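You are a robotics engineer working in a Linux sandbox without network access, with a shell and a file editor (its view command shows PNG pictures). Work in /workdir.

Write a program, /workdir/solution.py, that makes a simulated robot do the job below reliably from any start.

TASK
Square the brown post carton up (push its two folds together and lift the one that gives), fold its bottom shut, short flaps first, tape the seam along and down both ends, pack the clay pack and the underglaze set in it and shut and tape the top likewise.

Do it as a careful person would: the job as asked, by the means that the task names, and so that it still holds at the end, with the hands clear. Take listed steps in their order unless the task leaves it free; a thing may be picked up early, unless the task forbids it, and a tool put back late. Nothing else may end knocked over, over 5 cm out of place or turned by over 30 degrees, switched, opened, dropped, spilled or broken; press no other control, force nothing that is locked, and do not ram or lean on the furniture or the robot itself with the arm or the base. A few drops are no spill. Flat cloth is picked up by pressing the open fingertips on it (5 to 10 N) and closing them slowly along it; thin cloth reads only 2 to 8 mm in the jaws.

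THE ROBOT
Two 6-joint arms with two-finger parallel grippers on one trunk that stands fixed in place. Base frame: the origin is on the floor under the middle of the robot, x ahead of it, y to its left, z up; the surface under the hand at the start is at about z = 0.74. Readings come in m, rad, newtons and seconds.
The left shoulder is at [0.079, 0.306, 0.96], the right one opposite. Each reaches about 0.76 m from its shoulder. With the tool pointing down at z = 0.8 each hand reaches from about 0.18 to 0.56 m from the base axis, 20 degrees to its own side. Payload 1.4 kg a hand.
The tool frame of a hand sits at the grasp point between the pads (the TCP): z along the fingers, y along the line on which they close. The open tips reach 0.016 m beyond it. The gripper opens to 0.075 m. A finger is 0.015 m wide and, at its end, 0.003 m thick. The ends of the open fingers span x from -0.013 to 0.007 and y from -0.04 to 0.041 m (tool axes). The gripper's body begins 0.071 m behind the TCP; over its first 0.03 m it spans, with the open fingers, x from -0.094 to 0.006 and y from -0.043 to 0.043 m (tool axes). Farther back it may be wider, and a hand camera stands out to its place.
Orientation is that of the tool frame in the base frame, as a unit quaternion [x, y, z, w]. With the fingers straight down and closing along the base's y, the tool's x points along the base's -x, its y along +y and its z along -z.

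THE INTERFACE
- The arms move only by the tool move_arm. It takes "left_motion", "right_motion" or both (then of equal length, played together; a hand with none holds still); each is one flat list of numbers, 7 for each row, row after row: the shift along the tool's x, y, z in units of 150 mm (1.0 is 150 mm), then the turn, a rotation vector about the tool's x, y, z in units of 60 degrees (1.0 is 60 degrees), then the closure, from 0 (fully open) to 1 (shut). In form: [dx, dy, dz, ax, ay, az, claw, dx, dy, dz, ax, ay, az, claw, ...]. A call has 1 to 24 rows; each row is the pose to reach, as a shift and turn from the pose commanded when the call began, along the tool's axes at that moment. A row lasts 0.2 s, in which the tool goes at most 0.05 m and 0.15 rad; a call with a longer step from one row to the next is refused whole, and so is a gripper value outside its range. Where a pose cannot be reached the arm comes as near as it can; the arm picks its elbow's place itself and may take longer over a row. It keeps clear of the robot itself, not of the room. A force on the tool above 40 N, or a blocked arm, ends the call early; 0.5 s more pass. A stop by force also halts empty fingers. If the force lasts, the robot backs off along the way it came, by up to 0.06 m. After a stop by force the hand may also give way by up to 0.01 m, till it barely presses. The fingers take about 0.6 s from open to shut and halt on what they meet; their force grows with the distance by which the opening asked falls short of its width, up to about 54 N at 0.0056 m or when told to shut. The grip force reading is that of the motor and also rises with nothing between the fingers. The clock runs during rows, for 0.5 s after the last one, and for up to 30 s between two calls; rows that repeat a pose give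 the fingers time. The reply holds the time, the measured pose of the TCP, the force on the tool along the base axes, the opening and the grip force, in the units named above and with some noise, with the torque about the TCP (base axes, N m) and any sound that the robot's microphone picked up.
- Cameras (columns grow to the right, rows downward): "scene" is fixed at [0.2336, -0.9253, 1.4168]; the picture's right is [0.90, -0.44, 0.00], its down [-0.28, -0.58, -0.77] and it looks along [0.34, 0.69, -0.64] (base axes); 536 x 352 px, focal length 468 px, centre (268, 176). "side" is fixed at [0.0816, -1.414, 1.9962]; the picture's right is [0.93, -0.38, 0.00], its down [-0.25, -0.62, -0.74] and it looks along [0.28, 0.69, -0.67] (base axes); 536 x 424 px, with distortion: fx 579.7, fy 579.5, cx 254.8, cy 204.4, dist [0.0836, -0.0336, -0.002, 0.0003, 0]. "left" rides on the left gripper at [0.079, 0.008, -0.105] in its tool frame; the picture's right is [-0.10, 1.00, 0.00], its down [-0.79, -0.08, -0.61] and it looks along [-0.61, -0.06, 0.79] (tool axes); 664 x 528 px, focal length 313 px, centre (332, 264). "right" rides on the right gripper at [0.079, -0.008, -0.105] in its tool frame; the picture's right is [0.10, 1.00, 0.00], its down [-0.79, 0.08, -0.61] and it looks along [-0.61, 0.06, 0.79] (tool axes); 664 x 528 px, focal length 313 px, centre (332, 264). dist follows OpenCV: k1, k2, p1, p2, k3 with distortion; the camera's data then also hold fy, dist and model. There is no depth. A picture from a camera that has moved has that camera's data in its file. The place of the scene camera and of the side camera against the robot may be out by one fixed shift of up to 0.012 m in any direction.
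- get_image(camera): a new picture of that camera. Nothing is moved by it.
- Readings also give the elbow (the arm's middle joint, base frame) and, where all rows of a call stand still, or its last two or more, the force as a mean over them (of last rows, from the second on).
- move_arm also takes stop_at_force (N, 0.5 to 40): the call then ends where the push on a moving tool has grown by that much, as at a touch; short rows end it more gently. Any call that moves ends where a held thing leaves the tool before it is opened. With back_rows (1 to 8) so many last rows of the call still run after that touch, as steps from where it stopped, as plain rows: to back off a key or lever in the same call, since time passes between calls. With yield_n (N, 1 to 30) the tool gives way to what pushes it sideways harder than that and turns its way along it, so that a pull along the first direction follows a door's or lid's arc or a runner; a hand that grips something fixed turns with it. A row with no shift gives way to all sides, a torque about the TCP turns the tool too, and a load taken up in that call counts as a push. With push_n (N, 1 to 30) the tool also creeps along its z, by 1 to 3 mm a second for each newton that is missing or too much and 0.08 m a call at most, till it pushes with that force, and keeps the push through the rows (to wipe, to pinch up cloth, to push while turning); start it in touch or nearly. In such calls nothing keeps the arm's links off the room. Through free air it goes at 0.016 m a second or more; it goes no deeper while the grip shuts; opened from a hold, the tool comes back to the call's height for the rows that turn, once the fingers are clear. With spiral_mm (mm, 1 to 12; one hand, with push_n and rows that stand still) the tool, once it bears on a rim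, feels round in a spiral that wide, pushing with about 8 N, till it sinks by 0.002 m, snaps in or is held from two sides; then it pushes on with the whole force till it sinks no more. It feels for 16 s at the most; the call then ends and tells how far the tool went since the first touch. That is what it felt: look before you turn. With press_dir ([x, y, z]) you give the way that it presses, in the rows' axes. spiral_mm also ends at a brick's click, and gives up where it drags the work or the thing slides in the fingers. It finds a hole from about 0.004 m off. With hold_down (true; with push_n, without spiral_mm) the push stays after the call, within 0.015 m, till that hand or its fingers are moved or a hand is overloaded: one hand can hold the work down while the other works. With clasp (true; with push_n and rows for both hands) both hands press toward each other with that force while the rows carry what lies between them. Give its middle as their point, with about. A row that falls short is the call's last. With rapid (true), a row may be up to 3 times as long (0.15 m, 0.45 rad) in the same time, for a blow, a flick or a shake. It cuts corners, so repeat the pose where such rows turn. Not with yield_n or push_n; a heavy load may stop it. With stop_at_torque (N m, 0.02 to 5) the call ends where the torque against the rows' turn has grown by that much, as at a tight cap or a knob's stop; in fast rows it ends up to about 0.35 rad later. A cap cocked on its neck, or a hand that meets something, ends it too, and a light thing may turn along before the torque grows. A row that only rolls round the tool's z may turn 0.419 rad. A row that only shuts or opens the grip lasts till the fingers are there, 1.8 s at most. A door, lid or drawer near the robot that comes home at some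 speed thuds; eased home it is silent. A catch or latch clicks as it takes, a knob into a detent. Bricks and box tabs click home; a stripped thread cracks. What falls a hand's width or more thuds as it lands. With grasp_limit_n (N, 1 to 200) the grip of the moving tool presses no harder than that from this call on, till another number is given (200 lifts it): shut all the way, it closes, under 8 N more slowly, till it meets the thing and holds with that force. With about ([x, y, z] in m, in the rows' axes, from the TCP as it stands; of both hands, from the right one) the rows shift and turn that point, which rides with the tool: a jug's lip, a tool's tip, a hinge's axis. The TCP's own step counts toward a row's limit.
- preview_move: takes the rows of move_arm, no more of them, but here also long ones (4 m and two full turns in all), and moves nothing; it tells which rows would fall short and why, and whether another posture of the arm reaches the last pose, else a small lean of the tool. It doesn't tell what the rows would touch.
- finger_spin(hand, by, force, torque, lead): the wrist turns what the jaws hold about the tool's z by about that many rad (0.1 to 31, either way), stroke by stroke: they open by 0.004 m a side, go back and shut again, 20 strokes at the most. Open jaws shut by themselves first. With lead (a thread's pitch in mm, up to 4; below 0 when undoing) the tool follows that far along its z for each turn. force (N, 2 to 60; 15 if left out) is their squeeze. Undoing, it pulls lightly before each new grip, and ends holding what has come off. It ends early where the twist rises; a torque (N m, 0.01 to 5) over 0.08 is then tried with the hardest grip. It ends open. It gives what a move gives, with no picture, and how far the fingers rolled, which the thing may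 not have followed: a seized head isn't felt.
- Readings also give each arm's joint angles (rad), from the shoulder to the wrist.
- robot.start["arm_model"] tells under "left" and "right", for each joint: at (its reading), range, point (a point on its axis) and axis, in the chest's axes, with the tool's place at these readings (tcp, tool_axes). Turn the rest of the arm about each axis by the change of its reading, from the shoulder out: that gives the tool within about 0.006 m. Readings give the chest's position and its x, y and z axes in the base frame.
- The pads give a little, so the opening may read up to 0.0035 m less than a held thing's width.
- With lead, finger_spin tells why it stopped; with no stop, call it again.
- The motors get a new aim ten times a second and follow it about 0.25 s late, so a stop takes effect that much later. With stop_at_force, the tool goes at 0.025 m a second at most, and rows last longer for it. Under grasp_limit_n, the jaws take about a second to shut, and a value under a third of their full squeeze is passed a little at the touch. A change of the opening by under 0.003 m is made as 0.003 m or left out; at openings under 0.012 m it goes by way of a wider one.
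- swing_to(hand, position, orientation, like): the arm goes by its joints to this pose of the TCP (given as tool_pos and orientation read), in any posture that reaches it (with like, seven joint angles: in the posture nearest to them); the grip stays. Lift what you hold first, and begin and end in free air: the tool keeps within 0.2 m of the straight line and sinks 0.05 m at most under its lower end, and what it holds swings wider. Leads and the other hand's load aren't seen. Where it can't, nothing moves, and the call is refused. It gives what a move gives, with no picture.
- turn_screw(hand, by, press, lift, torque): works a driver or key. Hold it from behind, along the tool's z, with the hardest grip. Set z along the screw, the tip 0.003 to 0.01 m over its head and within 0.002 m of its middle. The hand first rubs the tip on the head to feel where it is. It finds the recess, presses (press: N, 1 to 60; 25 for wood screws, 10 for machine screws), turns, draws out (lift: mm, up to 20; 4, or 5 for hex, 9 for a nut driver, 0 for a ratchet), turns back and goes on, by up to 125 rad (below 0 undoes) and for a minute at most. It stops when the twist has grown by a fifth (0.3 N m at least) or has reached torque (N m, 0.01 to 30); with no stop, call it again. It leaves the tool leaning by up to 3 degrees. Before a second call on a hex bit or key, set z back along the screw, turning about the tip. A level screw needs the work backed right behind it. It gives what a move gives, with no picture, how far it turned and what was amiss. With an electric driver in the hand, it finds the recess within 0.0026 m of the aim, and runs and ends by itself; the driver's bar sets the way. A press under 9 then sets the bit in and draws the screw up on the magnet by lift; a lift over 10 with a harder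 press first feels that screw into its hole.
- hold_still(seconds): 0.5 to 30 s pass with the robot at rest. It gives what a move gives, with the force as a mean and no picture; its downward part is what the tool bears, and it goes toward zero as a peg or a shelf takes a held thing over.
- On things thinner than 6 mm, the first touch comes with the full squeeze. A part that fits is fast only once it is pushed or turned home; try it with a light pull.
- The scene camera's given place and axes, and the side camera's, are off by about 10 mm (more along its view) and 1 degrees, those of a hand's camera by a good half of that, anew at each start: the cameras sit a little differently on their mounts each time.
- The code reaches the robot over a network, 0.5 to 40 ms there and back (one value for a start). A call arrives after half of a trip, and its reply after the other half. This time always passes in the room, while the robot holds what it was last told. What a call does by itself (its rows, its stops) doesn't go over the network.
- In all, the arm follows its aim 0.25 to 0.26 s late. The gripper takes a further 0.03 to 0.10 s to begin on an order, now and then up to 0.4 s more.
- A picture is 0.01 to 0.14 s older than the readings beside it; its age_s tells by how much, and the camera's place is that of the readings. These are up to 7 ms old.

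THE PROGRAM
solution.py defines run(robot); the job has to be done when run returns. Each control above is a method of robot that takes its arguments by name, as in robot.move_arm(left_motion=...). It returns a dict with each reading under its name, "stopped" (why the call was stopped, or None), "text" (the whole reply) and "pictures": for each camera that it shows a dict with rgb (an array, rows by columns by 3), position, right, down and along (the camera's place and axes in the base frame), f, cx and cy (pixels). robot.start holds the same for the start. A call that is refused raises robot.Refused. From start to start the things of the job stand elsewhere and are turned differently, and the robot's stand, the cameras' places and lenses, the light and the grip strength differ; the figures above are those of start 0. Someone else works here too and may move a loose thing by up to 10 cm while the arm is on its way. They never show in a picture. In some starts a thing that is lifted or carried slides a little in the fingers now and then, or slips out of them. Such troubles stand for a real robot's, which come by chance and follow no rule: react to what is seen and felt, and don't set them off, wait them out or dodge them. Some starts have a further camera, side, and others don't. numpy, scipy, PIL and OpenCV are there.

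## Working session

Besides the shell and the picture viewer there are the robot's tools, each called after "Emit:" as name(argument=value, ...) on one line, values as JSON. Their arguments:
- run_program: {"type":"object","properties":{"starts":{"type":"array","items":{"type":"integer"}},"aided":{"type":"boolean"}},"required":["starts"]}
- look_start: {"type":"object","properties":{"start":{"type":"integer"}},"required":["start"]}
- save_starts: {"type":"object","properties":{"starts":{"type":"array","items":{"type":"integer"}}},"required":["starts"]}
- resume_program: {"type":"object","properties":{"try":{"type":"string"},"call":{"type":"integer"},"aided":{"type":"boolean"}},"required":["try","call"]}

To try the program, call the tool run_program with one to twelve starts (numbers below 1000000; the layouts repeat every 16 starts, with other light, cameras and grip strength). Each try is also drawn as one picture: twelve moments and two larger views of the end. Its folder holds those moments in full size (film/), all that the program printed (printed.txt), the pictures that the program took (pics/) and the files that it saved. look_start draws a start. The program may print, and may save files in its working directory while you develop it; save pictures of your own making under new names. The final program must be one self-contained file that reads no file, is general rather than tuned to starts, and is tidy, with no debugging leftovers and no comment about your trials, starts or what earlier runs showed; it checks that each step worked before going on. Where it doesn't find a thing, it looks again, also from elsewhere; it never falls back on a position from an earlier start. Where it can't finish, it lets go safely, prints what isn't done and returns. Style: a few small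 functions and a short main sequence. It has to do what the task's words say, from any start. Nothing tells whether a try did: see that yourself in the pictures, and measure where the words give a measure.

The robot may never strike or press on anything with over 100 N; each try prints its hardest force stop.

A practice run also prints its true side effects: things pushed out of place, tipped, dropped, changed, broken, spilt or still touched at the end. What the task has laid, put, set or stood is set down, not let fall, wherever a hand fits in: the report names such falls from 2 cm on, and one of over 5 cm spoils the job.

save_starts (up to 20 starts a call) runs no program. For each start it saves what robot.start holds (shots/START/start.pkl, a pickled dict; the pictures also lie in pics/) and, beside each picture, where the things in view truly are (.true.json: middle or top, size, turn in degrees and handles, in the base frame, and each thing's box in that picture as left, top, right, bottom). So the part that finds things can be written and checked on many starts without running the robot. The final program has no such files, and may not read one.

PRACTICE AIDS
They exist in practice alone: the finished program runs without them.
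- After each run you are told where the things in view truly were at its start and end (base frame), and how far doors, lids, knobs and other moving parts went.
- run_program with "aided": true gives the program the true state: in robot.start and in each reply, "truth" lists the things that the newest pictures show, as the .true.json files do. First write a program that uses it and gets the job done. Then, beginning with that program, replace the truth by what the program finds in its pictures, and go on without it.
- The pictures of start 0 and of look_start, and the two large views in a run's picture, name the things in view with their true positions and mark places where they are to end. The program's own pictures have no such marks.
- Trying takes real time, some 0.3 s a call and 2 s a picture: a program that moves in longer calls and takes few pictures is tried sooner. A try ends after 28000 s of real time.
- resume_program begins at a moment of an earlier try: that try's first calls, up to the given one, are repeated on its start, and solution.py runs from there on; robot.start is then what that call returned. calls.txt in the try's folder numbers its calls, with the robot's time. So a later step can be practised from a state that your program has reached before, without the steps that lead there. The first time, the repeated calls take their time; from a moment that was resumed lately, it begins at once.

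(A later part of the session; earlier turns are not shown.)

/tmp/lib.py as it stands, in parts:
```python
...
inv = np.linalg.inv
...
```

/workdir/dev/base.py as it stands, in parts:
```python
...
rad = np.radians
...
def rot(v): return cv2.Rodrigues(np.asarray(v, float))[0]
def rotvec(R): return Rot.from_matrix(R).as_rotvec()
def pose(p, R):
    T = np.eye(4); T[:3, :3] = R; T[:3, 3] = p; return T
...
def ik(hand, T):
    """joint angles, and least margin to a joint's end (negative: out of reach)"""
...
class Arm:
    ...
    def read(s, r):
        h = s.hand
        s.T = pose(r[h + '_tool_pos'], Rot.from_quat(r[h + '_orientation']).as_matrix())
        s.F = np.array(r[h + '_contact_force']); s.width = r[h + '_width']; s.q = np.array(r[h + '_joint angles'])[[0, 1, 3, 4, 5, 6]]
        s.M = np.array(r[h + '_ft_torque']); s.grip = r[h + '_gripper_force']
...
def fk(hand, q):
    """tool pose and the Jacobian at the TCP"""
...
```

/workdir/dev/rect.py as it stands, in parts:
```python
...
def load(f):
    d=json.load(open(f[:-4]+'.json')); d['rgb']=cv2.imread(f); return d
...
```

```bash
cd /workdir; cat tab.py; python3 tab.py | head -60; cat dev/mon.py; python3 - <<'E'
import pickle
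D,am=pickle.load(open('runs/037_start4/cal.pkl','rb'))
print(am)
p=D[0]['pic']; print({k:v for k,v in p.items() if k!='rgb'})
print(D[0]['truth'])
E
```

```text
import json,glob,pickle,numpy as np
for s in range(16):
    th={}
    for f in glob.glob(f'shots/{s}/pics/*.true.json'):
        for t in json.load(open(f))['things']: th[t['name']]=t
    d=pickle.load(open(f'shots/{s}/start.pkl','rb'))
    print(s, len(d['pictures']), 'L',d['left_tool_pos'],'R',d['right_tool_pos'], 'scene',d['pictures']['scene']['position'], d['pictures']['scene']['f'])
    out=[]
    for n in th:
        if 'flap' in n or 'wall' in n or 'inside' in n: continue
        t=th[n]; out.append(f"{n[-8:]} {t.get('centre',t.get('top'))} {t.get('yaw')}" + ('' if 'size' in t else str(t)))
    print('    ',' | '.join(out))
0 4 L [0.2997, 0.3994, 0.9518] R [0.3707, -0.2929, 0.9522] scene [ 0.2336 -0.9253  1.4168] 467.5
     t carton [0.484, -0.213, 0.742] -57.0 | lay pack [0.518, 0.013, 0.757] 63.0 | laze set [0.677, -0.013, 0.758] 25.0 | tape gun [0.53, -0.615, 0.769] 9.0
1 4 L [0.3276, 0.5279, 0.954] R [0.2626, -0.4604, 0.9709] scene [0.655  0.8081 1.5211] 483.6
     t carton [0.477, -0.072, 0.742] -81.0 | lay pack [0.678, 0.081, 0.757] 160.0 | laze set [0.514, 0.229, 0.758] -112.0 | tape gun [0.557, -0.564, 0.769] 15.0
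2 4 L [0.2987, 0.4074, 0.9502] R [0.3504, -0.2879, 0.9761] scene [0.1947 0.442  1.7018] 453.0
     t carton [0.49, -0.216, 0.742] -79.0 | lay pack [0.457, -0.005, 0.757] 34.0 | laze set [0.485, 0.131, 0.758] -155.0 | tape gun [0.461, -0.655, 0.769] 31.0
3 4 L [0.3547, 0.4821, 0.9532] R [0.358, -0.2531, 0.9538] scene [-0.5141  0.895   2.0848] 483.6
     t carton [0.525, -0.16, 0.742] -90.0 | lay pack [0.399, 0.032, 0.757] 96.0 | laze set [0.585, 0.172, 0.758] 21.0 | tape gun [0.554, -0.581, 0.769] 10.0
4 4 L [0.3577, 0.1664, 0.952] R [0.3411, -0.5053, 0.9544] scene [ 0.9979 -0.3655  1.5565] 325.3
     t carton [0.503, -0.067, 0.742] -91.0 | lay pack [0.441, 0.291, 0.757] -136.0 | laze set [0.432, 0.163, 0.758] 16.0 | tape gun [0.511, -0.511, 0.769] 27.0 | s drawer [0.434, -0.892, 1.005] None{'name': 'cloths class drawer', 'centre': [0.434, -0.892, 1.005], 'handles': [[0.326, -0.892, 1.004]], 'moves': 'slides', 'axis': [-1.0, 0.0, 0.0], 'now': 0.0, 'shut_open': [0.0, 0.176]} | s drawer [0.434, -0.892, 0.897] None{'name': 'kidneys class drawer', 'centre': [0.434, -0.892, 0.897], 'handles': [[0.326, -0.892, 0.896]], 'moves': 'slides', 'axis': [-1.0, 0.0, 0.0], 'now': 0.0, 'shut_open': [0.0, 0.176]}
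5 4 L [0.2771, 0.4474, 0.9494] R [0.2904, -0.1644, 1.0164] scene [ 0.2645 -0.7955  1.4504] 483.2
     t carton [0.422, -0.138, 0.742] -101.0 | lay pack [0.401, 0.082, 0.757] 168.0 | laze set [0.43, 0.246, 0.758] 173.0
6 4 L [0.3234, 0.5273, 0.9535] R [0.2654, -0.4614, 0.9855] scene [ 0.4135 -0.7703  1.4541] 389.0
     t carton [0.502, -0.086, 0.742] -76.0 | lay pack [0.5, 0.28, 0.757] -119.0 | laze set [0.577, 0.129, 0.758] 162.0 | tape gun [0.508, -0.452, 0.769] 18.0
7 4 L [0.2773, 0.4428, 1.0081] R [0.3342, -0.2098, 0.952] scene [0.1559 0.5651 1.6514] 348.9
     t carton [0.432, -0.096, 0.742] -58.0 | lay pack [0.42, 0.115, 0.757] 57.0 | laze set [0.615, 0.062, 0.758] 113.0 | tape gun [0.508, -0.523, 0.769] 10.0
8 4 L [0.3682, 0.4597, 0.9519] R [0.327, -0.2206, 0.9522] scene [-0.2301  0.554   1.9211] 483.6
     lay pack [0.524, 0.088, 0.757] -119.0 | laze set [0.494, -0.014, 0.758] 177.0
9 4 L [0.2953, 0.4136, 0.9732] R [0.3304, -0.2144, 0.9792] scene [0.0475 0.4321 1.6611] 340.2
     t carton [0.483, -0.185, 0.742] -93.0 | lay pack [0.453, 0.053, 0.757] -46.0 | laze set [0.576, 0.015, 0.758] 119.0
10 4 L [0.2605, 0.4698, 0.9511] R [0.2657, -0.4572, 1.0087] scene [ 0.2423 -0.5688  1.6449] 483.6
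     t carton [0.43, -0.066, 0.742] -70.0 | lay pack [0.43, 0.115, 0.757] 165.0 | laze set [0.553, 0.243, 0.758] 86.0 | tape gun [0.498, -0.466, 0.769] 10.0
11 4 L [0.3057, 0.39, 0.9496] R [0.3429, -0.3168, 0.9521] scene [ 0.3324 -0.9356  1.4436] 483.6
     t carton [0.517, -0.246, 0.742] -94.0 | lay pack [0.418, -0.023, 0.757] -97.0 | laze set [0.531, 0.0, 0.758] -34.0 | tape gun [0.511, -0.646, 0.769] 28.0
12 4 L [0.3133, 0.544, 0.9533] R [0.3406, -0.5064, 0.9529] scene [ 0.3436 -0.6     1.6551] 483.6
     t carton [0.533, -0.058, 0.742] -105.0 | lay pack [0.56, 0.15, 0.757] -116.0 | laze set [0.531, 0.261, 0.758] -173.0 | tape gun [0.496, -0.396, 0.769] 7.0 | s drawer [0.434, -0.892, 1.005] None{'name': 'cloths class drawer', 'centre': [0.434, -0.892, 1.005], 'handles': [[0.326, -0.892, 1.004]], 'moves': 'slides', 'axis': [-1.0, 0.0, 0.0], 'now': 0.0, 'shut_open': [0.0, 0.176]} | s drawer [0.434, -0.892, 0.897] None{'name': 'kidneys class drawer', 'centre': [0.434, -0.892, 0.897], 'handles': [[0.326, -0.892, 0.896]], 'moves': 'slides', 'axis': [-1.0, 0.0, 0.0], 'now': 0.0, 'shut_open': [0.0, 0.176]} | s drawer [0.434, -0.892, 0.789] None{'name': 'fine brushes class drawer', 'centre': [0.434, -0.892, 0.789], 'handles': [[0.326, -0.892, 0.788]], 'moves': 'slides', 'axis': [-1.0, 0.0, 0.0], 'now': 0.0, 'shut_open': [0.0, 0.176]}
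13 4 L [0.2971, 0.1511, 0.9978] R [0.257, -0.0883, 1.0093] scene [ 0.3813 -0.8678  1.4359] 444.1
     t carton [0.395, -0.012, 0.742] -85.0 | lay pack [0.42, 0.187, 0.757] 137.0 | laze set [0.554, 0.132, 0.758] -10.0
14 4 L [0.2841, 0.4304, 1.0084] R [0.3356, -0.2055, 0.9521] scene [ 0.1438 -0.9477  1.8451] 483.6
     t carton [0.525, -0.16, 0.742] -90.0 | lay pack [0.425, 0.108, 0.757] -178.0 | laze set [0.613, 0.065, 0.758] -118.0
15 4 L [0.2651, 0.4565, 0.9989] R [0.2585, -0.4687, 0.9921] scene [0.1582 0.4668 1.7099] 446.4
     t carton [0.506, -0.104, 0.742] -93.0 | lay pack [0.538, 0.24, 0.757] 9.0 | laze set [0.505, 0.097, 0.758] 74.0 | tape gun [0.553, -0.535, 0.769] 3.0
#!/usr/bin/env python3
"""mon.py run_dir|last pattern[,pattern] [cols] [scale] : montage to v/a.png"""
import sys, glob, cv2, numpy as np, os
d = sys.argv[1]
if d == 'last': d = sorted(glob.glob('/workdir/runs/*'))[-1]
elif not os.path.isdir(d): d = sorted(glob.glob('/workdir/runs/%s*' % d))[-1]
fs = []
for p in sys.argv[2].split(','):
    sl = slice(None)
    if '@' in p:
        p, s = p.split('@'); sl = slice(*[int(x) if x else None for x in s.split(':')])
    fs += sorted(glob.glob(f'{d}/{p}.png') or glob.glob(f'{d}/pics/*{p}.png'))[sl]
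cols = int(sys.argv[3]) if len(sys.argv) > 3 else 3
sc = float(sys.argv[4]) if len(sys.argv) > 4 else 1
crop = [int(x) for x in sys.argv[5].split(',')] if len(sys.argv) > 5 else None
ims = []
for f in fs:
    im = cv2.imread(f)
    if crop: im = im[crop[1]:crop[3], crop[0]:crop[2]]
    im = cv2.resize(im, None, fx=sc, fy=sc, interpolation=cv2.INTER_AREA if sc < 1 else cv2.INTER_CUBIC)
    cv2.putText(im, os.path.basename(f)[:-4], (3, 14), 0, 0.5, (0, 255, 255), 1); ims.append(im)
h = max(i.shape[0] for i in ims); w = max(i.shape[1] for i in ims)
cols = min(cols, len(ims))
out = np.zeros((h * ((len(ims) + cols - 1) // cols), w * cols, 3), np.uint8)
for k, i in enumerate(ims): out[k // cols * h:k // cols * h + i.shape[0], k % cols * w:k % cols * w + i.shape[1]] = i
cv2.imwrite('/workdir/v/a.png', out); print(d, len(ims), out.shape)
{'left': {'at': [0.37193, 0.36809, 0.0, 1.49802, 1.27549, 1.56853, 0.37298], 'range': [[-2.58309, 3.01942], [-1.53589, 2.05949], [0.0, 0.0], [0.03491, 3.05433], [-1.53589, 1.53589], [0.03491, 3.10669], [-2.05949, 2.05949]], 'point': [[0.06, 0.3, -0.0409], [0.0786, 0.2927, 0.0], [0.0786, 0.2927, 0.0], [0.1671, 0.2582, 0.2463], [0.4018, 0.1667, 0.2324], [0.4386, 0.1523, 0.1584], [0.4017, 0.1666, 0.1231]], 'axis': [[0.0, 0.0, -1.0], [0.3634, 0.9316, 0.0], [0.0, 0.0, 0.0], [0.3634, 0.9316, 0.0], [0.3634, 0.9316, 0.0], [0.9316, -0.3634, -0.0002], [0.001, 0.0021, 1.0]], 'slides': [False, False, False, False, False, False, False], 'tcp': [0.3576, 0.1663, -0.0079], 'tool_axes': [[-1.0, -0.001, 0.001], [-0.001, 1.0, -0.0021], [-0.001, -0.0021, -1.0]]}, 'right': {'at': [-0.55938, 0.43005, 0.0, 1.40115, 1.30114, 1.58022, -0.55571], 'range': [[-2.58309, 3.01942], [-1.53589, 2.05949], [0.0, 0.0], [0.03491, 3.05433], [-1.53589, 1.53589], [0.03491, 3.10669], [-2.05949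, 2.05949]], 'point': [[0.06, -0.3, -0.0409], [0.077, -0.3106, 0.0], [0.077, -0.3106, 0.0], [0.1703, -0.369, 0.24], [0.384, -0.5028, 0.2348], [0.4181, -0.5242, 0.1612], [0.3847, -0.5037, 0.1255]], 'axis': [[0.0, 0.0, 1.0], [0.5307, 0.8476, 0.0], [0.0, 0.0, 0.0], [0.5307, 0.8476, 0.0], [0.5307, 0.8476, 0.0], [-0.8475, 0.5306, -0.0091], [0.0027, -0.0129, -0.9999]], 'slides': [False, False, False, False, False, False, False], 'tcp': [0.341, -0.5052, -0.0056], 'tool_axes': [[-1.0, 0.0037, -0.0028], [0.0037, 0.9999, -0.0129], [0.0027, -0.0129, -0.9999]]}}
{'position': array([0.2106, 0.2948, 1.1328]), 'right': array([ 0.591 ,  0.7386, -0.3242]), 'down': array([0.4157, 0.0656, 0.9072]), 'along': array([ 0.6913, -0.6709, -0.2682]), 'f': 312.8, 'cx': 332.0, 'cy': 264.0, 'age_s': 0.085}
[{'name': 'brown post carton', 'centre': [0.503, -0.067, 0.742], 'size': [0.22, 0.101, 0.004], 'yaw': -91.0, 'tilt': 0, 'foot_top_z': [0.74, 0.743]}, {'name': 'clay pack', 'centre': [0.441, 0.291, 0.757], 'size': [0.1, 0.052, 0.034], 'yaw': -136.0, 'tilt': 0, 'foot_top_z': [0.74, 0.774]}, {'name': 'brown post carton inside', 'top': [0.459, -0.066, 0.818], 'size': [0.208, 0.138], 'yaw': -91.0}, {'name': 'underglaze set', 'centre': [0.432, 0.163, 0.758], 'size': [0.12, 0.045, 0.036], 'yaw': 16.0, 'tilt': 0, 'foot_top_z': [0.74, 0.776]}, {'name': 'brown post carton back bottom flap', 'centre': [0.411, -0.215, 0.751], 'handles': [[0.381, -0.25, 0.751]], 'moves': 'turns', 'axis': [-0.02, -1.0, 0.0], 'pivot': [0.45, -0.216, 0.751], 'now': 0.0, 'shut_open': [90.0, 0.0]}, {'name': 'brown post carton right bottom flap', 'centre': [0.414, -0.25, 0.744], 'handles': [[0.385, -0.226, 0.744]], 'moves': 'turns', 'axis': [0.02, 1.0, -0.03], 'pivot': [0.453, -0.251, 0.744], 'now': -0.0, 'shut_open': [90.0, 0.0]}, {'name':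 'brown post carton front bottom flap', 'centre': [0.415, -0.065, 0.742], 'handles': [[0.386, -0.029, 0.742]], 'moves': 'turns', 'axis': [0.02, 1.0, 0.0], 'pivot': [0.453, -0.066, 0.742], 'now': 0.0, 'shut_open': [90.0, 0.0]}, {'name': 'brown post carton left bottom flap', 'centre': [0.419, -0.03, 0.748], 'handles': [[0.389, -0.053, 0.749]], 'moves': 'turns', 'axis': [-0.02, -1.0, 0.03], 'pivot': [0.458, -0.031, 0.748], 'now': 0.0, 'shut_open': [90.0, 0.0]}, {'name': 'brown post carton back wall', 'centre': [0.5, -0.217, 0.751], 'moves': 'turns', 'axis': [-1.0, 0.02, 0.0], 'pivot': [0.498, -0.327, 0.749], 'now': 178.0, 'shut_open': [90.0, 0.0]}, {'name': 'brown post carton right wall', 'centre': [0.499, -0.252, 0.744], 'moves': 'turns', 'axis': [-1.0, 0.02, 0.0], 'pivot': [0.501, -0.177, 0.743], 'now': 2.0, 'shut_open': [90.0, 0.0]}, {'name': 'brown post carton left wall', 'centre': [0.504, -0.032, 0.748], 'moves': 'turns', 'axis': [-1.0, 0.02, 0.0], 'pivot': [0.503, -0.107, 0.749], 'now': 2.0, 'shut_open': [90.0, 0.0]}]
```

```bash
cd /workdir/dev; python3 - <<'E'
import pickle, cv2, numpy as np
D,am=pickle.load(open('../runs/037_start4/cal.pkl','rb'))
ims=[d['pic']['rgb'] for d in D]
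L=np.array([d['pic']['rgb'] for d in D if d['hand']=='left']).astype(float)
R=np.array([d['pic']['rgb'] for d in D if d['hand']=='right']).astype(float)
out=np.hstack([np.median(L,0),np.median(R,0)]).astype(np.uint8)
out2=np.hstack([ims[0],ims[5]])
cv2.imwrite('../v/a.png',np.vstack([out,out2])[:,:,::-1])
E
```

```text
(no output)
```

View /workdir/v/a.png

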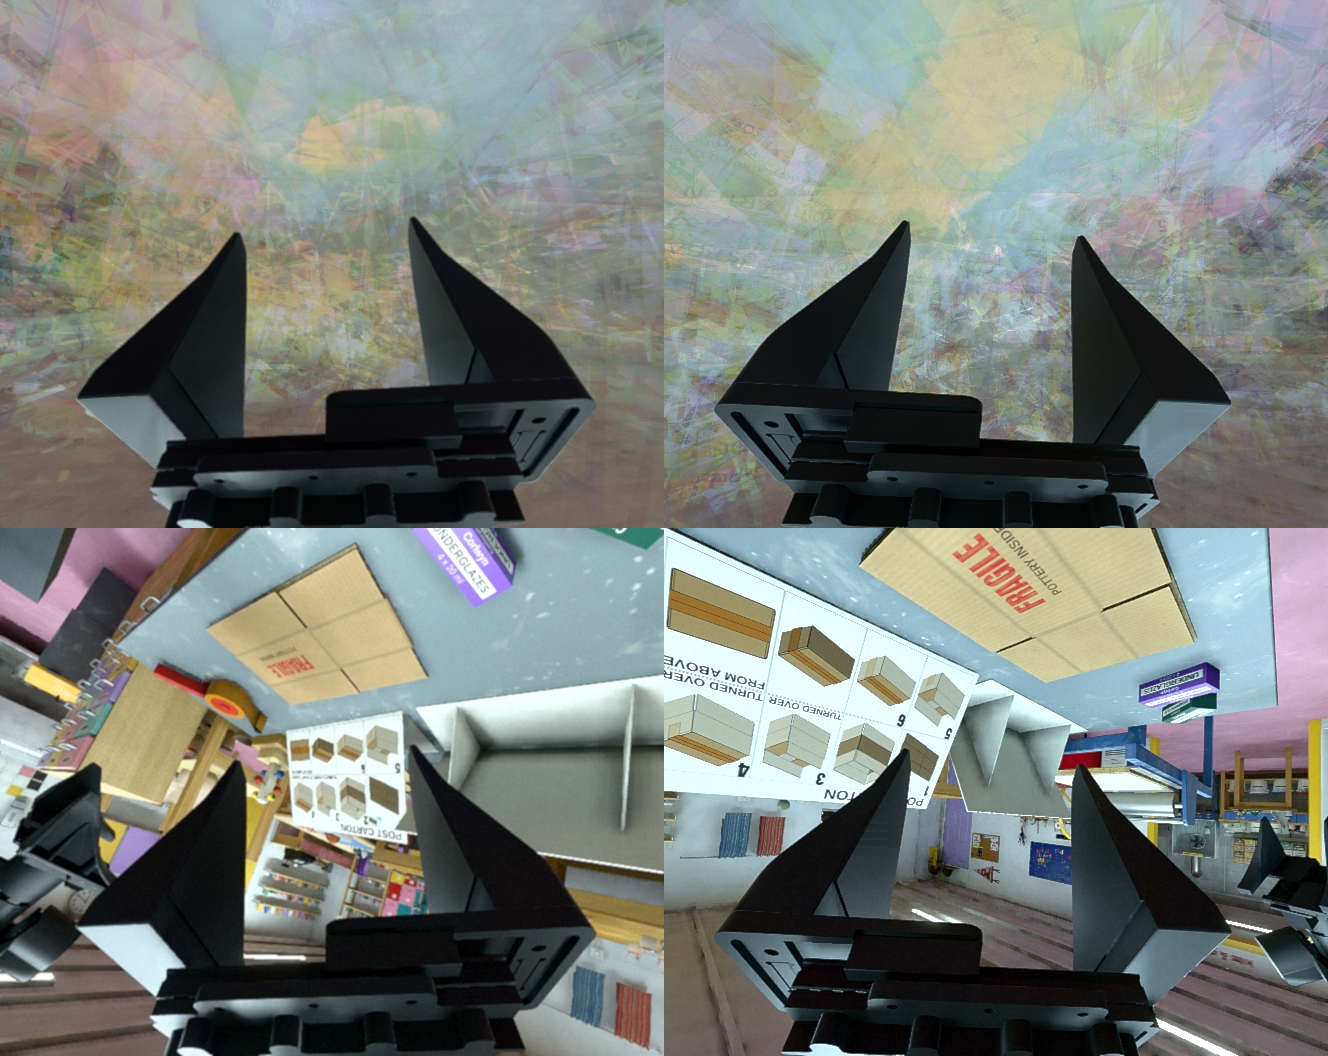

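```bash
mkdir -p /workdir/dev/cal; cd /workdir/dev; cat > ba.py <<'E'
import pickle, sys, time
exec(open('/workdir/dev/base.py').read())
import scipy.sparse as sp
from scipy.sparse.csgraph import connected_components
def campose(p): return pose(p['position'], np.column_stack([p['right'], p['down'], p['along']]))
def gmask(hand):
    m = np.full((528, 664), 255, np.uint8)
    P = [np.array([(228,222),(256,222),(256,430),(315,430),(315,380),(400,375),(400,205),(425,205),(470,270),(560,330),(610,400),(540,490),(540,528),(140,528),(140,475),(65,400),(90,355),(195,270)])]
    cv2.fillPoly(m, P, 0)
    return m if hand == 'left' else m[:, ::-1].copy()
sift = cv2.SIFT_create(1500, contrastThreshold=0.03)
def feats(p, hand):
    g = cv2.cvtColor(p['rgb'], cv2.COLOR_RGB2GRAY)
    k, d = sift.detectAndCompute(g, gmask(hand))
    xy = (np.array([a.pt for a in k]) + 0.25 - [p['cx'], p['cy']]) / p['f']
    d = np.sqrt(d / d.sum(1, keepdims=True))
    return xy, d.astype(np.float32)
def match(fa, fb, Ca, Cb):
    S = fa[1] @ fb[1].T
    j = S.argmax(1); i = np.arange(len(j)); best = S[i, j]
    mutual = S.argmax(0)[j] == i
    S[i, j] = -1; sec = S.max(1)
    ok = mutual & (1 - best < 0.64 * (1 - sec))
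    i, j = i[ok], j[ok]
    if len(i) < 15: return None
    E, inl = cv2.findEssentialMat(fa[0][i], fb[0][j], np.eye(3), cv2.USAC_MAGSAC, 0.999, 1.2 / 313)
    if E is None or inl.sum() < 15: return None
    inl = inl.ravel() > 0
    R1, R2, t = cv2.decomposeEssentialMat(E[:3]); R0 = Cb[:3, :3].T @ Ca[:3, :3]
    if min(np.linalg.norm(rotvec(R @ R0.T)) for R in (R1, R2)) > rad(14): return None
    return i[inl], j[inl]
def tracks(F, C):
    off = np.cumsum([0] + [len(f[0]) for f in F]); A, B = [], []
    for a in range(len(F)):
        for b in range(a):
            if C[a][:3, 2] @ C[b][:3, 2] < 0.3: continue
            m = match(F[a], F[b], C[a], C[b])
            if m: A.append(off[a] + m[0]); B.append(off[b] + m[1])
    A, B = np.concatenate(A), np.concatenate(B)
    lab = connected_components(sp.coo_matrix((np.ones(len(A)), (A, B)), (off[-1],) * 2), directed=False)[1]
    cam = np.repeat(np.arange(len(F)), np.diff(off)); xy = np.vstack([f[0] for f in F])
    n = np.bincount(lab); nu = np.bincount(np.unique(lab * 1000 + cam) // 1000)
    keep = ((n >= 3) & (n == nu))[lab]
    return cam[keep], np.unique(lab[keep], return_inverse=True)[1], xy[keep]
def skew(v):
    o = np.zeros(v.shape[:-1] + (3, 3)); o[..., 0, 1] = -v[..., 2]; o[..., 0, 2] = v[..., 1]; o[..., 1, 0] = v[..., 2]; o[..., 1, 2] = -v[..., 0]; o[..., 2, 0] = -v[..., 1]; o[..., 2, 1] = v[..., 0]; return o
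def bundle(C0, cam, pt, xy, its=40, sp_=0.01, sr=rad(3)):
    C = np.array(C0); n = len(C); m = pt.max() + 1
    ray = np.einsum('kij,kj->ki', C[cam, :3, :3], np.c_[xy, np.ones(len(xy))]); ray /= np.linalg.norm(ray, axis=1, keepdims=True)
    O = np.array([0.3, 0, 1.1])
    Pm = np.eye(3) - ray[:, :, None] * ray[:, None]
    A = np.zeros((m, 3, 3)); b = np.zeros((m, 3)); np.add.at(A, pt, Pm + 1e-3 * np.eye(3)); np.add.at(b, pt, np.einsum('kij,kj->ki', Pm, C[cam, :3, 3]) + 1e-3 * (C[cam, :3, 3] + 1.5 * ray))
    P = np.linalg.solve(A, b[..., None])[..., 0] - O
    H = np.c_[P, np.ones(m)]; H /= np.linalg.norm(H, axis=1, keepdims=True)
    obs = np.c_[xy, np.ones(len(xy))]; obs /= np.linalg.norm(obs, axis=1, keepdims=True)
    e1 = np.cross(Y, obs); e1 /= np.linalg.norm(e1, axis=1, keepdims=True); Bs = np.stack([e1, np.cross(obs, e1)], 1)
    for it in range(its):
        s = max(0.6, 20 * 0.8 ** it) / 313
        d = H[pt, :3] - H[pt, 3:] * (C[cam, :3, 3] - O); nd = np.linalg.norm(d, axis=1)
        Bw = Bs @ C[cam, :3, :3].transpose(0, 2, 1)
        r = np.einsum('kij,kj->ki', Bw, d) / nd[:, None]
        G = (Bw - r[:, :, None] * (d / nd[:, None])[:, None]) / nd[:, None, None]
        w = 1 / (1 + (r ** 2).sum(1) / s ** 2) / s ** 2
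        Jp = np.concatenate([G, -G @ (C[cam, :3, 3] - O)[..., None]], 2)
        Jc = np.concatenate([-G * H[pt, 3][:, None, None], G @ skew(d)], 2)
        V = np.zeros((m, 4, 4)); np.add.at(V, pt, w[:, None, None] * Jp.transpose(0, 2, 1) @ Jp); V += 1e6 * H[:, :, None] * H[:, None] + 30 * np.eye(4)
        gp = np.zeros((m, 4)); np.add.at(gp, pt, w[:, None] * np.einsum('kij,ki->kj', Jp, r))
        U = np.zeros((n, 6, 6)); np.add.at(U, cam, w[:, None, None] * Jc.transpose(0, 2, 1) @ Jc)
        gc = np.zeros((n, 6)); np.add.at(gc, cam, w[:, None] * np.einsum('kij,ki->kj', Jc, r))
        W = np.zeros((n, 6, m, 4)); W[cam, :, pt] = w[:, None, None] * Jc.transpose(0, 2, 1) @ Jp
        Vi = np.linalg.inv(V); WV = np.einsum('aipj,pjk->aipk', W, Vi).reshape(6 * n, -1); W = W.reshape(6 * n, -1)
        S = sp.block_diag(U).toarray() - WV @ W.T; g = gc.ravel() - WV @ gp.ravel()
        pw = np.tile([1 / sp_ ** 2] * 3 + [1 / sr ** 2] * 3, n)
        e0 = np.array([np.r_[c[:3, 3] - c0[:3, 3], rotvec(c[:3, :3] @ c0[:3, :3].T)] for c, c0 in zip(C, C0)]).ravel()
        dc = -np.linalg.solve(S + np.diag(pw), g + pw * e0)
        dp = -np.einsum('pij,pj->pi', Vi, gp + (W.T @ dc).reshape(m, 4))
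        H += dp; H /= np.linalg.norm(H, axis=1, keepdims=True)
        for c, x in zip(C, dc.reshape(n, 6)): c[:3, 3] += x[:3]; c[:3, :3] = rot(x[3:]) @ c[:3, :3]
    e = np.linalg.norm(r, axis=1) * 313
    print('obs', len(e), 'pts', m, 'median px', np.median(e), 'inl', (e < 1).mean())
    return C, H[:, :3] / H[:, 3:] + O, e, S
if __name__ == '__main__':
    for s in sys.argv[1:]:
        D, am = pickle.load(open(f'/workdir/runs/037_start{s}/cal.pkl', 'rb')); t = time.time()
        C0 = [campose(d['pic']) for d in D]; F = [feats(d['pic'], d['hand']) for d in D]; print('feat', time.time() - t)
        cam, pt, xy = tracks(F, C0); print('tracks', time.time() - t, np.bincount(cam))
        C, P, e, S = bundle(C0, cam, pt, xy); print('ba', time.time() - t)
        pickle.dump((C0, C, P, cam, pt, xy, e, S), open(f'/workdir/dev/cal/ba{s}.pkl', 'wb'))
        for h in ('left', 'right'):
          for d, c, c0 in zip(D, C, C0):
            if d['hand'] == h: print(h[0], d['q'].round(2), ((c[:3, 3] - c0[:3, 3]) * 1000).round(1), np.degrees(rotvec(c0[:3, :3].T @ c[:3, :3])).round(2))
E
python3 ba.py 4
```

```text
feat 3.510983467102051
tracks 15.291283130645752 [324 176 342 205 213 256 301 182 217 135 232 192 238 164  71 143 211 258 269 215  74 243 283 134 296 136 224 223 247 192 318 235]
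obs 6949 pts 1410 median px 0.23606281240413413 inl 0.8971074974816521
ba 17.758769989013672
l [ 0.05 -0.2   1.62  1.33  0.98 -0.3 ] [ 2.8  1.2 -0.8] [-0.39  0.07  0.7 ]
l [-0.01  0.46  1.31  1.3   0.68 -0.31] [ 1.6 -0.9 -5.9] [ 0.18 -0.01  0.87]
l [ 0.26 -0.48  2.22  0.87  1.09 -0.66] [ 0.7 -1.2  1.6] [-0.39  0.72  0.36]
l [-0.11  0.34  1.51  1.1   0.88 -0.73] [ 2.4 -0.5 -2.2] [0.31 0.   0.78]
l [-0.26 -0.56  2.23  0.8   1.22  0.3 ] [-0.9  5.3 -0.5] [-0.62 -0.37  0.34]
l [ 0.16 -0.32  2.43  0.5   0.79 -1.18] [-0.7 -1.1  3.9] [0.23 0.33 0.57]
l [ 0.11  0.31  1.4   1.3   0.8  -1.37] [ 1.3 -4.4  0.1] [ 0.45 -0.3   0.53]
l [ 0.34  0.52  1.34  1.2   1.5  -0.36] [ 1.1 -2.  -4. ] [-0.8   0.47  0.37]
l [ 0.02  0.12  1.79  1.1   0.86 -1.26] [ 1.6 -2.9  0.6] [ 0.5  -0.18  0.64]
l [ 0.56 -0.4   2.04  0.8   1.56 -0.37] [ 0.5 -2.2  1.6] [-1.01  0.57  0.04]
l [-0.2  -0.34  2.06  0.93  1.35  0.77] [-2.5  4.6 -3.4] [-0.97 -0.46  0.  ]
l [-0.31  0.3   1.31  1.22  0.75 -0.65] [ 2.3  2.1 -2.2] [0.27 0.06 0.58]
l [-0.   -0.09  2.02  0.51  1.1  -0.54] [0.8 0.3 1. ] [-0.33  0.48  0.27]
l [ 0.62 -0.63  2.53  0.47  1.69  0.44] [-0.2  0.2  1.7] [-1.24  0.04 -0.65]
l [-0.41 -0.8   2.35  0.85  1.03 -0.51] [0.4 3.5 2.2] [-0.34  0.24  0.45]
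l [ 0.61 -0.59  2.34  0.68  1.96  0.58] [-0.7  0.9  2.1] [-1.11  0.08 -0.94]
r [ 0.31 -0.16  1.48  1.35  1.27  0.46] [ 1.1 -0.4  0.7] [ 1.19  0.32 -0.57]
r [-0.32  0.16  1.6   1.12  0.7  -1.3 ] [-1.4  2.6  0.4] [-1.03  0.32 -0.08]
r [-0.44 -0.08  1.95  0.9   0.83 -1.03] [-0.8  2.4  0.8] [-0.81  0.78  0.03]
r [ 0.    0.14  1.6   0.95  1.44 -0.94] [-0.4 -1.1 -1.5] [-0.32  1.57  0.25]
r [ 0.19  0.03  2.06  0.42  1.22 -1.04] [-1.2 -2.1 -2.2] [-0.24  1.3   0.39]
r [ 0.11 -0.12  1.92  1.06  1.08 -0.36] [-0.4  0.9  0.9] [0.26 1.07 0.14]
r [0.58 0.12 1.37 1.38 2.09 1.07] [-1.  -3.2  0.4] [ 2.1   0.38 -2.16]
r [ 0.37 -0.87  2.54  0.67  1.6   1.38] [-2.6 -1.8 -1.7] [ 1.14 -0.13 -2.12]
r [-0.47  0.18  1.81  1.2   0.77 -0.44] [0.2 1.1 1.7] [-0.72  0.91 -0.01]
r [ 0.08 -0.23  2.1   0.68  0.99 -0.74] [-1.3 -0.5  0.3] [-0.05  0.83  0.29]
r [-0.25 -0.24  2.09  0.92  0.91 -0.48] [-0.4  1.4  1.4] [-0.13  1.05 -0.06]
r [ 0.34  0.16  1.23  1.33  1.34 -0.64] [ 1.2  0.1 -0.5] [0.34 1.35 0.34]
r [-0.26 -0.32  2.09  1.08  0.75  0.52] [-0.7  0.4  2. ] [ 0.5   0.63 -0.22]
r [ 0.    0.19  1.65  1.38  1.01 -0.92] [-0.8  0.1 -0.8] [-1.19  0.55  0.34]
r [0.17 0.18 1.87 0.79 1.03 0.47] [-0.2 -3.7  1. ] [ 0.92  0.27 -0.12]
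r [-0.39  0.05  1.84  0.87  1.05 -0.52] [-1.5  0.9  1.4] [0.03 1.08 0.15]
```

```bash
cd /workdir/dev; (python3 ba.py 3 | head -4 &  python3 ba.py 5 | head -4; wait); cat > fitk.py <<'E'
import pickle, sys
exec(open('/workdir/dev/base.py').read())
inv = np.linalg.inv
def se3(x): return pose(x[:3], rot(x[3:6]))
def grav(hand, q):
    """gravity torque shapes about each joint (N m), rough masses"""
    sg = 1 if hand == 'right' else -1
    T, J = fk(hand, q); a = sg * q[0]; r = np.array([np.cos(a), np.sin(a), 0]); up = lambda t: np.sin(t) * r + np.cos(t) * Z
    p2 = np.array([0.06, -0.3 * sg, 0.96]) + 0.02 * r; p3 = p2 + 0.264 * up(q[1]); p4 = p3 + 0.2523 * up(q[1] + q[2] - 0.2402); w = p4 + 0.074 * up(q[1] + q[2] + q[3])
    bodies = [(1, 1.5, (p2 + p3) / 2), (2, 1.0, (p3 + p4) / 2), (3, 0.5, (p4 + w) / 2), (4, 0.4, w), (5, 0.7, w + 0.07 * T[:3, 2] + 0.012 * T[:3, 0])]
    P = [p2 - 0.02 * r, p2, p3, p4, w, w]; t = np.zeros(6)
    for k, m, c in bodies:
        for j in range(k + 1): t[j] += J[3:, j] @ np.cross(c - P[j], -m * 9.81 * Z)
    return t
def load(s):
    D, am = pickle.load(open(f'/workdir/runs/037_start{s}/cal.pkl', 'rb'))
    C0, C, P, cam, pt, xy, e, S = pickle.load(open(f'/workdir/dev/cal/ba{s}.pkl', 'rb'))
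    for i, d in enumerate(D):
        d['q'] = ik(d['hand'], d['T'])[0]; d['M'] = inv(d['T']) @ C0[i]; d['C'] = C[i]; d['g'] = grav(d['hand'], d['q']); d['qp'] = D[i - 2]['q'] if i > 1 else d['q']
    return D
def fit(D, terms, show=False):
    n = 12 + 6 * len(terms)
    def res(x, raw=False):
        W = se3(x[:6]); out = []
        for d in D:
            y = x[7 + n * (d['hand'] == 'right'):][:n]
            q = d['q'] + y[:6]
            for k, t in enumerate(terms): q = q + y[12 + 6 * k:18 + 6 * k] * t(d)
            Cm = fk(d['hand'], q)[0] @ d['M'] @ se3(y[6:12])
            Cw = d['C'].copy(); Cw[:3, 3] = (Cw[:3, 3] - [0.3, 0, 1.1]) * (1 + x[6]); Cw = W @ Cw; Cw[:3, 3] += [0.3, 0, 1.1]
            out.append(np.r_[(Cw[:3, 3] - Cm[:3, 3]) * 1000, np.degrees(rotvec(Cw[:3, :3] @ Cm[:3, :3].T))])
        out = np.array(out)
        if raw: return out
        return np.r_[(out / [0.5, 0.5, 0.5, 0.1, 0.1, 0.1]).ravel(), x[7:] / np.tile([0.04] * 6 + [0.006] * 3 + [0.015] * 3 + [0.02] * (n - 12), 2)]
    r = least_squares(res, np.zeros(7 + 2 * n)); x = r.x; o = res(x, True); sd = np.sqrt(np.diag(inv(r.jac.T @ r.jac)))
    print('rms', np.sqrt((o ** 2).mean(0)).round(2), 'W', (x[:3] * 1000).round(1), np.degrees(x[3:6]).round(2), x[6].round(4))
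    for h in (0, 1):
        y = x[7 + n * h:][:n]; print('  dq', np.degrees(y[:6]).round(2), 'mount', (y[6:9] * 1000).round(1), np.degrees(y[9:12]).round(2), *[np.degrees(y[12 + 6 * k:18 + 6 * k]).round(2) for k in range(len(terms))])
    y = sd[7:][:n]; print('  sd', np.degrees(y[:6]).round(2), 'mount', (y[6:9] * 1000).round(1), np.degrees(y[9:12]).round(2), *[np.degrees(y[12 + 6 * k:18 + 6 * k]).round(2) for k in range(len(terms))])
    if show:
        for d, r in zip(D, o): print(d['hand'][0], d['q'].round(2), d['g'].round(2), r.round(2))
    return x
if __name__ == '__main__':
  for s in (3, 4, 5):
    D = load(s); print('start', s)
    fit(D, [])
    fit(D, [lambda d: d['g']])
    fit(D, [lambda d: d['g'], lambda d: np.sign(d['qc'] - d['q'])])
E
python3 fitk.py
```

```text
feat 3.5992562770843506
tracks 22.50696563720703 [156 135 140 137 111 142 129 145  93  87 116  99 118 113  65 123  67 197 149 160  19 155 127  84 117 178 121 110 113 133 122 126]
obs 3887 pts 844 median px 0.22861195949798463 inl 0.8659634679701569
ba 26.364109992980957
feat 3.7775609493255615
tracks 26.59217858314514 [294  97 364 120 224 194 334 171 141  57 204 131 222  75  95  54 186 185 286 103  79 180 264  64 281  84 165  49 205  83 190 173]
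obs 5354 pts 1132 median px 0.22720620981697864 inl 0.9011953679491969
ba 28.40127158164978
start 3
rms [1.92 1.38 0.9  0.16 0.2  0.18] W [-9.  -9.8  5.4] [ 1.26  3.71 -2.3 ] 0.006
  dq [ 3.    0.37 -3.02  4.86  0.24 -2.49] mount [ 2.3  1.5 -2.7] [ 0.32 -0.15  0.3 ]
  dq [-3.29 -0.64  1.74  8.3  -1.68 -1.39] mount [-4.   3.5  4.6] [ 0.21 -0.11 -0.67]
  sd [0.07 0.08 0.16 0.15 0.06 0.77] mount [1.7 0.4 0.3] [0.04 0.47 0.61]
rms [1.73 1.27 0.98 0.15 0.13 0.18] W [ -9.1 -10.1   2.8] [ 1.24  3.94 -2.48] 0.0049
  dq [ 3.15  0.63 -3.31  4.64  0.19 -2.49] mount [ 2.4  0.9 -2.5] [ 0.32 -0.17  0.27] [ 0.   -0.    0.09 -0.07  0.16  0.41]
  dq [-3.41 -1.25  2.76  7.71 -1.82 -1.37] mount [-3.6  2.7  5.2] [ 0.22 -0.17 -0.61] [-0.    0.09 -0.11  1.14  1.1  -0.23]
  sd [0.08 0.11 0.72 0.17 0.07 0.77] mount [1.7 0.4 0.4] [0.05 0.47 0.61] [1.15 0.01 0.11 0.12 0.24 0.83]
rms [1.65 1.2  0.89 0.15 0.14 0.16] W [ -8.8 -10.4   3.4] [ 1.26  3.97 -2.55] 0.0059
  dq [ 3.14  0.85 -3.72  4.78  0.14 -2.58] mount [ 2.3  1.4 -2.6] [ 0.26 -0.18  0.26] [ 0.   -0.01  0.13 -0.22  0.48 -0.95] [-0.16  0.03  0.05 -0.04 -0.01 -0.03]
  dq [-3.53 -1.38  2.88  7.83 -1.87 -1.44] mount [-3.6  2.7  4.9] [ 0.2  -0.16 -0.61] [-0.    0.12 -0.15  1.16  1.32 -0.77] [-0.03 -0.1   0.03  0.03  0.05 -0.07]
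  sd [0.08 0.12 0.79 0.18 0.07 0.77] mount [1.7 0.4 0.4] [0.05 0.47 0.61] [1.15 0.01 0.12 0.12 0.34 0.85] [0.02 0.03 0.03 0.03 0.04 0.03]
start 4
rms [0.44 0.67 0.46 0.11 0.12 0.18] W [ 2.4 -4.7  0.7] [ 0.42 -0.32 -0.67] 0.002
  dq [ 1.29  0.12 -0.23 -1.15  1.04  0.29] mount [3.2 2.6 1.6] [ 0.03 -0.02 -0.25]
  dq [-1.57 -0.03  0.36  0.8  -1.6  -1.58] mount [0.8 0.6 1.1] [-0.16 -0.1  -0.35]
  sd [0.07 0.08 0.16 0.15 0.06 0.78] mount [1.6 0.4 0.3] [0.04 0.48 0.61]
rms [0.33 0.61 0.37 0.08 0.06 0.17] W [ 2.2 -4.6 -1.7] [ 0.43 -0.11 -0.7 ] 0.0011
  dq [ 1.27 -0.02 -0.4  -1.26  0.92  0.29] mount [3.1 1.6 2.3] [-0.01 -0.03 -0.25] [-0.    0.04  0.07  0.2   0.7   2.67]
  dq [-1.58 -0.38  0.95  0.4  -1.69 -1.48] mount [ 0.8 -0.2  1.6] [-0.14 -0.11 -0.36] [-0.    0.06 -0.04  0.54  0.54  1.82]
  sd [0.08 0.12 0.71 0.17 0.07 0.78] mount [1.6 0.4 0.4] [0.05 0.48 0.61] [1.15 0.01 0.11 0.12 0.24 0.83]
rms [0.26 0.3  0.35 0.07 0.06 0.14] W [ 2.7 -4.6 -1.7] [ 0.43 -0.02 -0.68] 0.0019
  dq [ 1.2   0.2  -0.78 -1.27  0.86  0.25] mount [2.9 2.2 1.7] [-0.03 -0.03 -0.23] [0.   0.04 0.13 0.08 0.78 1.48] [-0.15 -0.02 -0.01 -0.01 -0.1  -0.07]
  dq [-1.56 -0.19  0.72  0.39 -1.75 -1.48] mount [ 0.6 -0.   1.3] [-0.13 -0.11 -0.38] [ 0.    0.06 -0.02  0.59  0.81  0.62] [-0.11 -0.03  0.01  0.04  0.   -0.06]
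  sd [0.08 0.12 0.73 0.18 0.07 0.78] mount [1.6 0.4 0.4] [0.05 0.48 0.61] [1.15 0.01 0.11 0.13 0.3  0.86] [0.02 0.03 0.03 0.03 0.03 0.02]
start 5
rms [0.38 0.67 0.62 0.12 0.13 0.14] W [ 7.1 -6.2 -1.1] [-0.45 -1.69  0.58] -0.0124
  dq [ 0.56  0.41  0.08 -3.4  -1.5   2.05] mount [-4.   2.9  1.3] [-0.3  -0.09 -0.16]
  dq [-0.82  0.62  0.45 -1.95  0.52 -3.49] mount [4.4 5.4 6.2] [-0.26  0.1  -0.83]
  sd [0.07 0.08 0.16 0.15 0.06 0.78] mount [1.6 0.4 0.3] [0.04 0.48 0.61]
rms [0.32 0.61 0.56 0.09 0.07 0.13] W [ 6.9 -6.  -3.2] [-0.42 -1.53  0.59] -0.0131
  dq [ 0.46  0.16 -0.37 -3.4  -1.67  1.99] mount [-4.2  1.8  2.1] [-0.37 -0.1  -0.16] [-0.    0.05  0.11  0.23  1.09  2.1 ]
  dq [-0.77  0.4   0.76 -2.3   0.47 -3.37] mount [4.3 4.7 6.7] [-0.23  0.1  -0.86] [-0.    0.04 -0.    0.39  0.18  2.06]
  sd [0.08 0.12 0.7  0.17 0.07 0.78] mount [1.6 0.4 0.4] [0.05 0.48 0.61] [1.15 0.01 0.11 0.12 0.24 0.83]
rms [0.34 0.57 0.55 0.09 0.07 0.1 ] W [ 7.2 -5.9 -3.2] [-0.42 -1.51  0.6 ] -0.0132
  dq [ 0.43  0.26 -0.68 -3.39 -1.67  1.99] mount [-4.3  2.1  2.1] [-0.39 -0.11 -0.15] [0.   0.05 0.16 0.15 1.17 1.52] [-0.09  0.01 -0.01 -0.02 -0.02 -0.01]
  dq [-0.76  0.48  0.7  -2.28  0.48 -3.35] mount [4.3 4.8 6.8] [-0.25  0.13 -0.86] [-0.    0.04 -0.    0.39  0.22  1.92] [-0.06 -0.02  0.01  0.03 -0.   -0.01]
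  sd [0.08 0.12 0.73 0.18 0.07 0.78] mount [1.6 0.4 0.4] [0.05 0.48 0.61] [1.15 0.01 0.11 0.13 0.27 0.86] [0.02 0.02 0.02 0.03 0.03 0.03]
```

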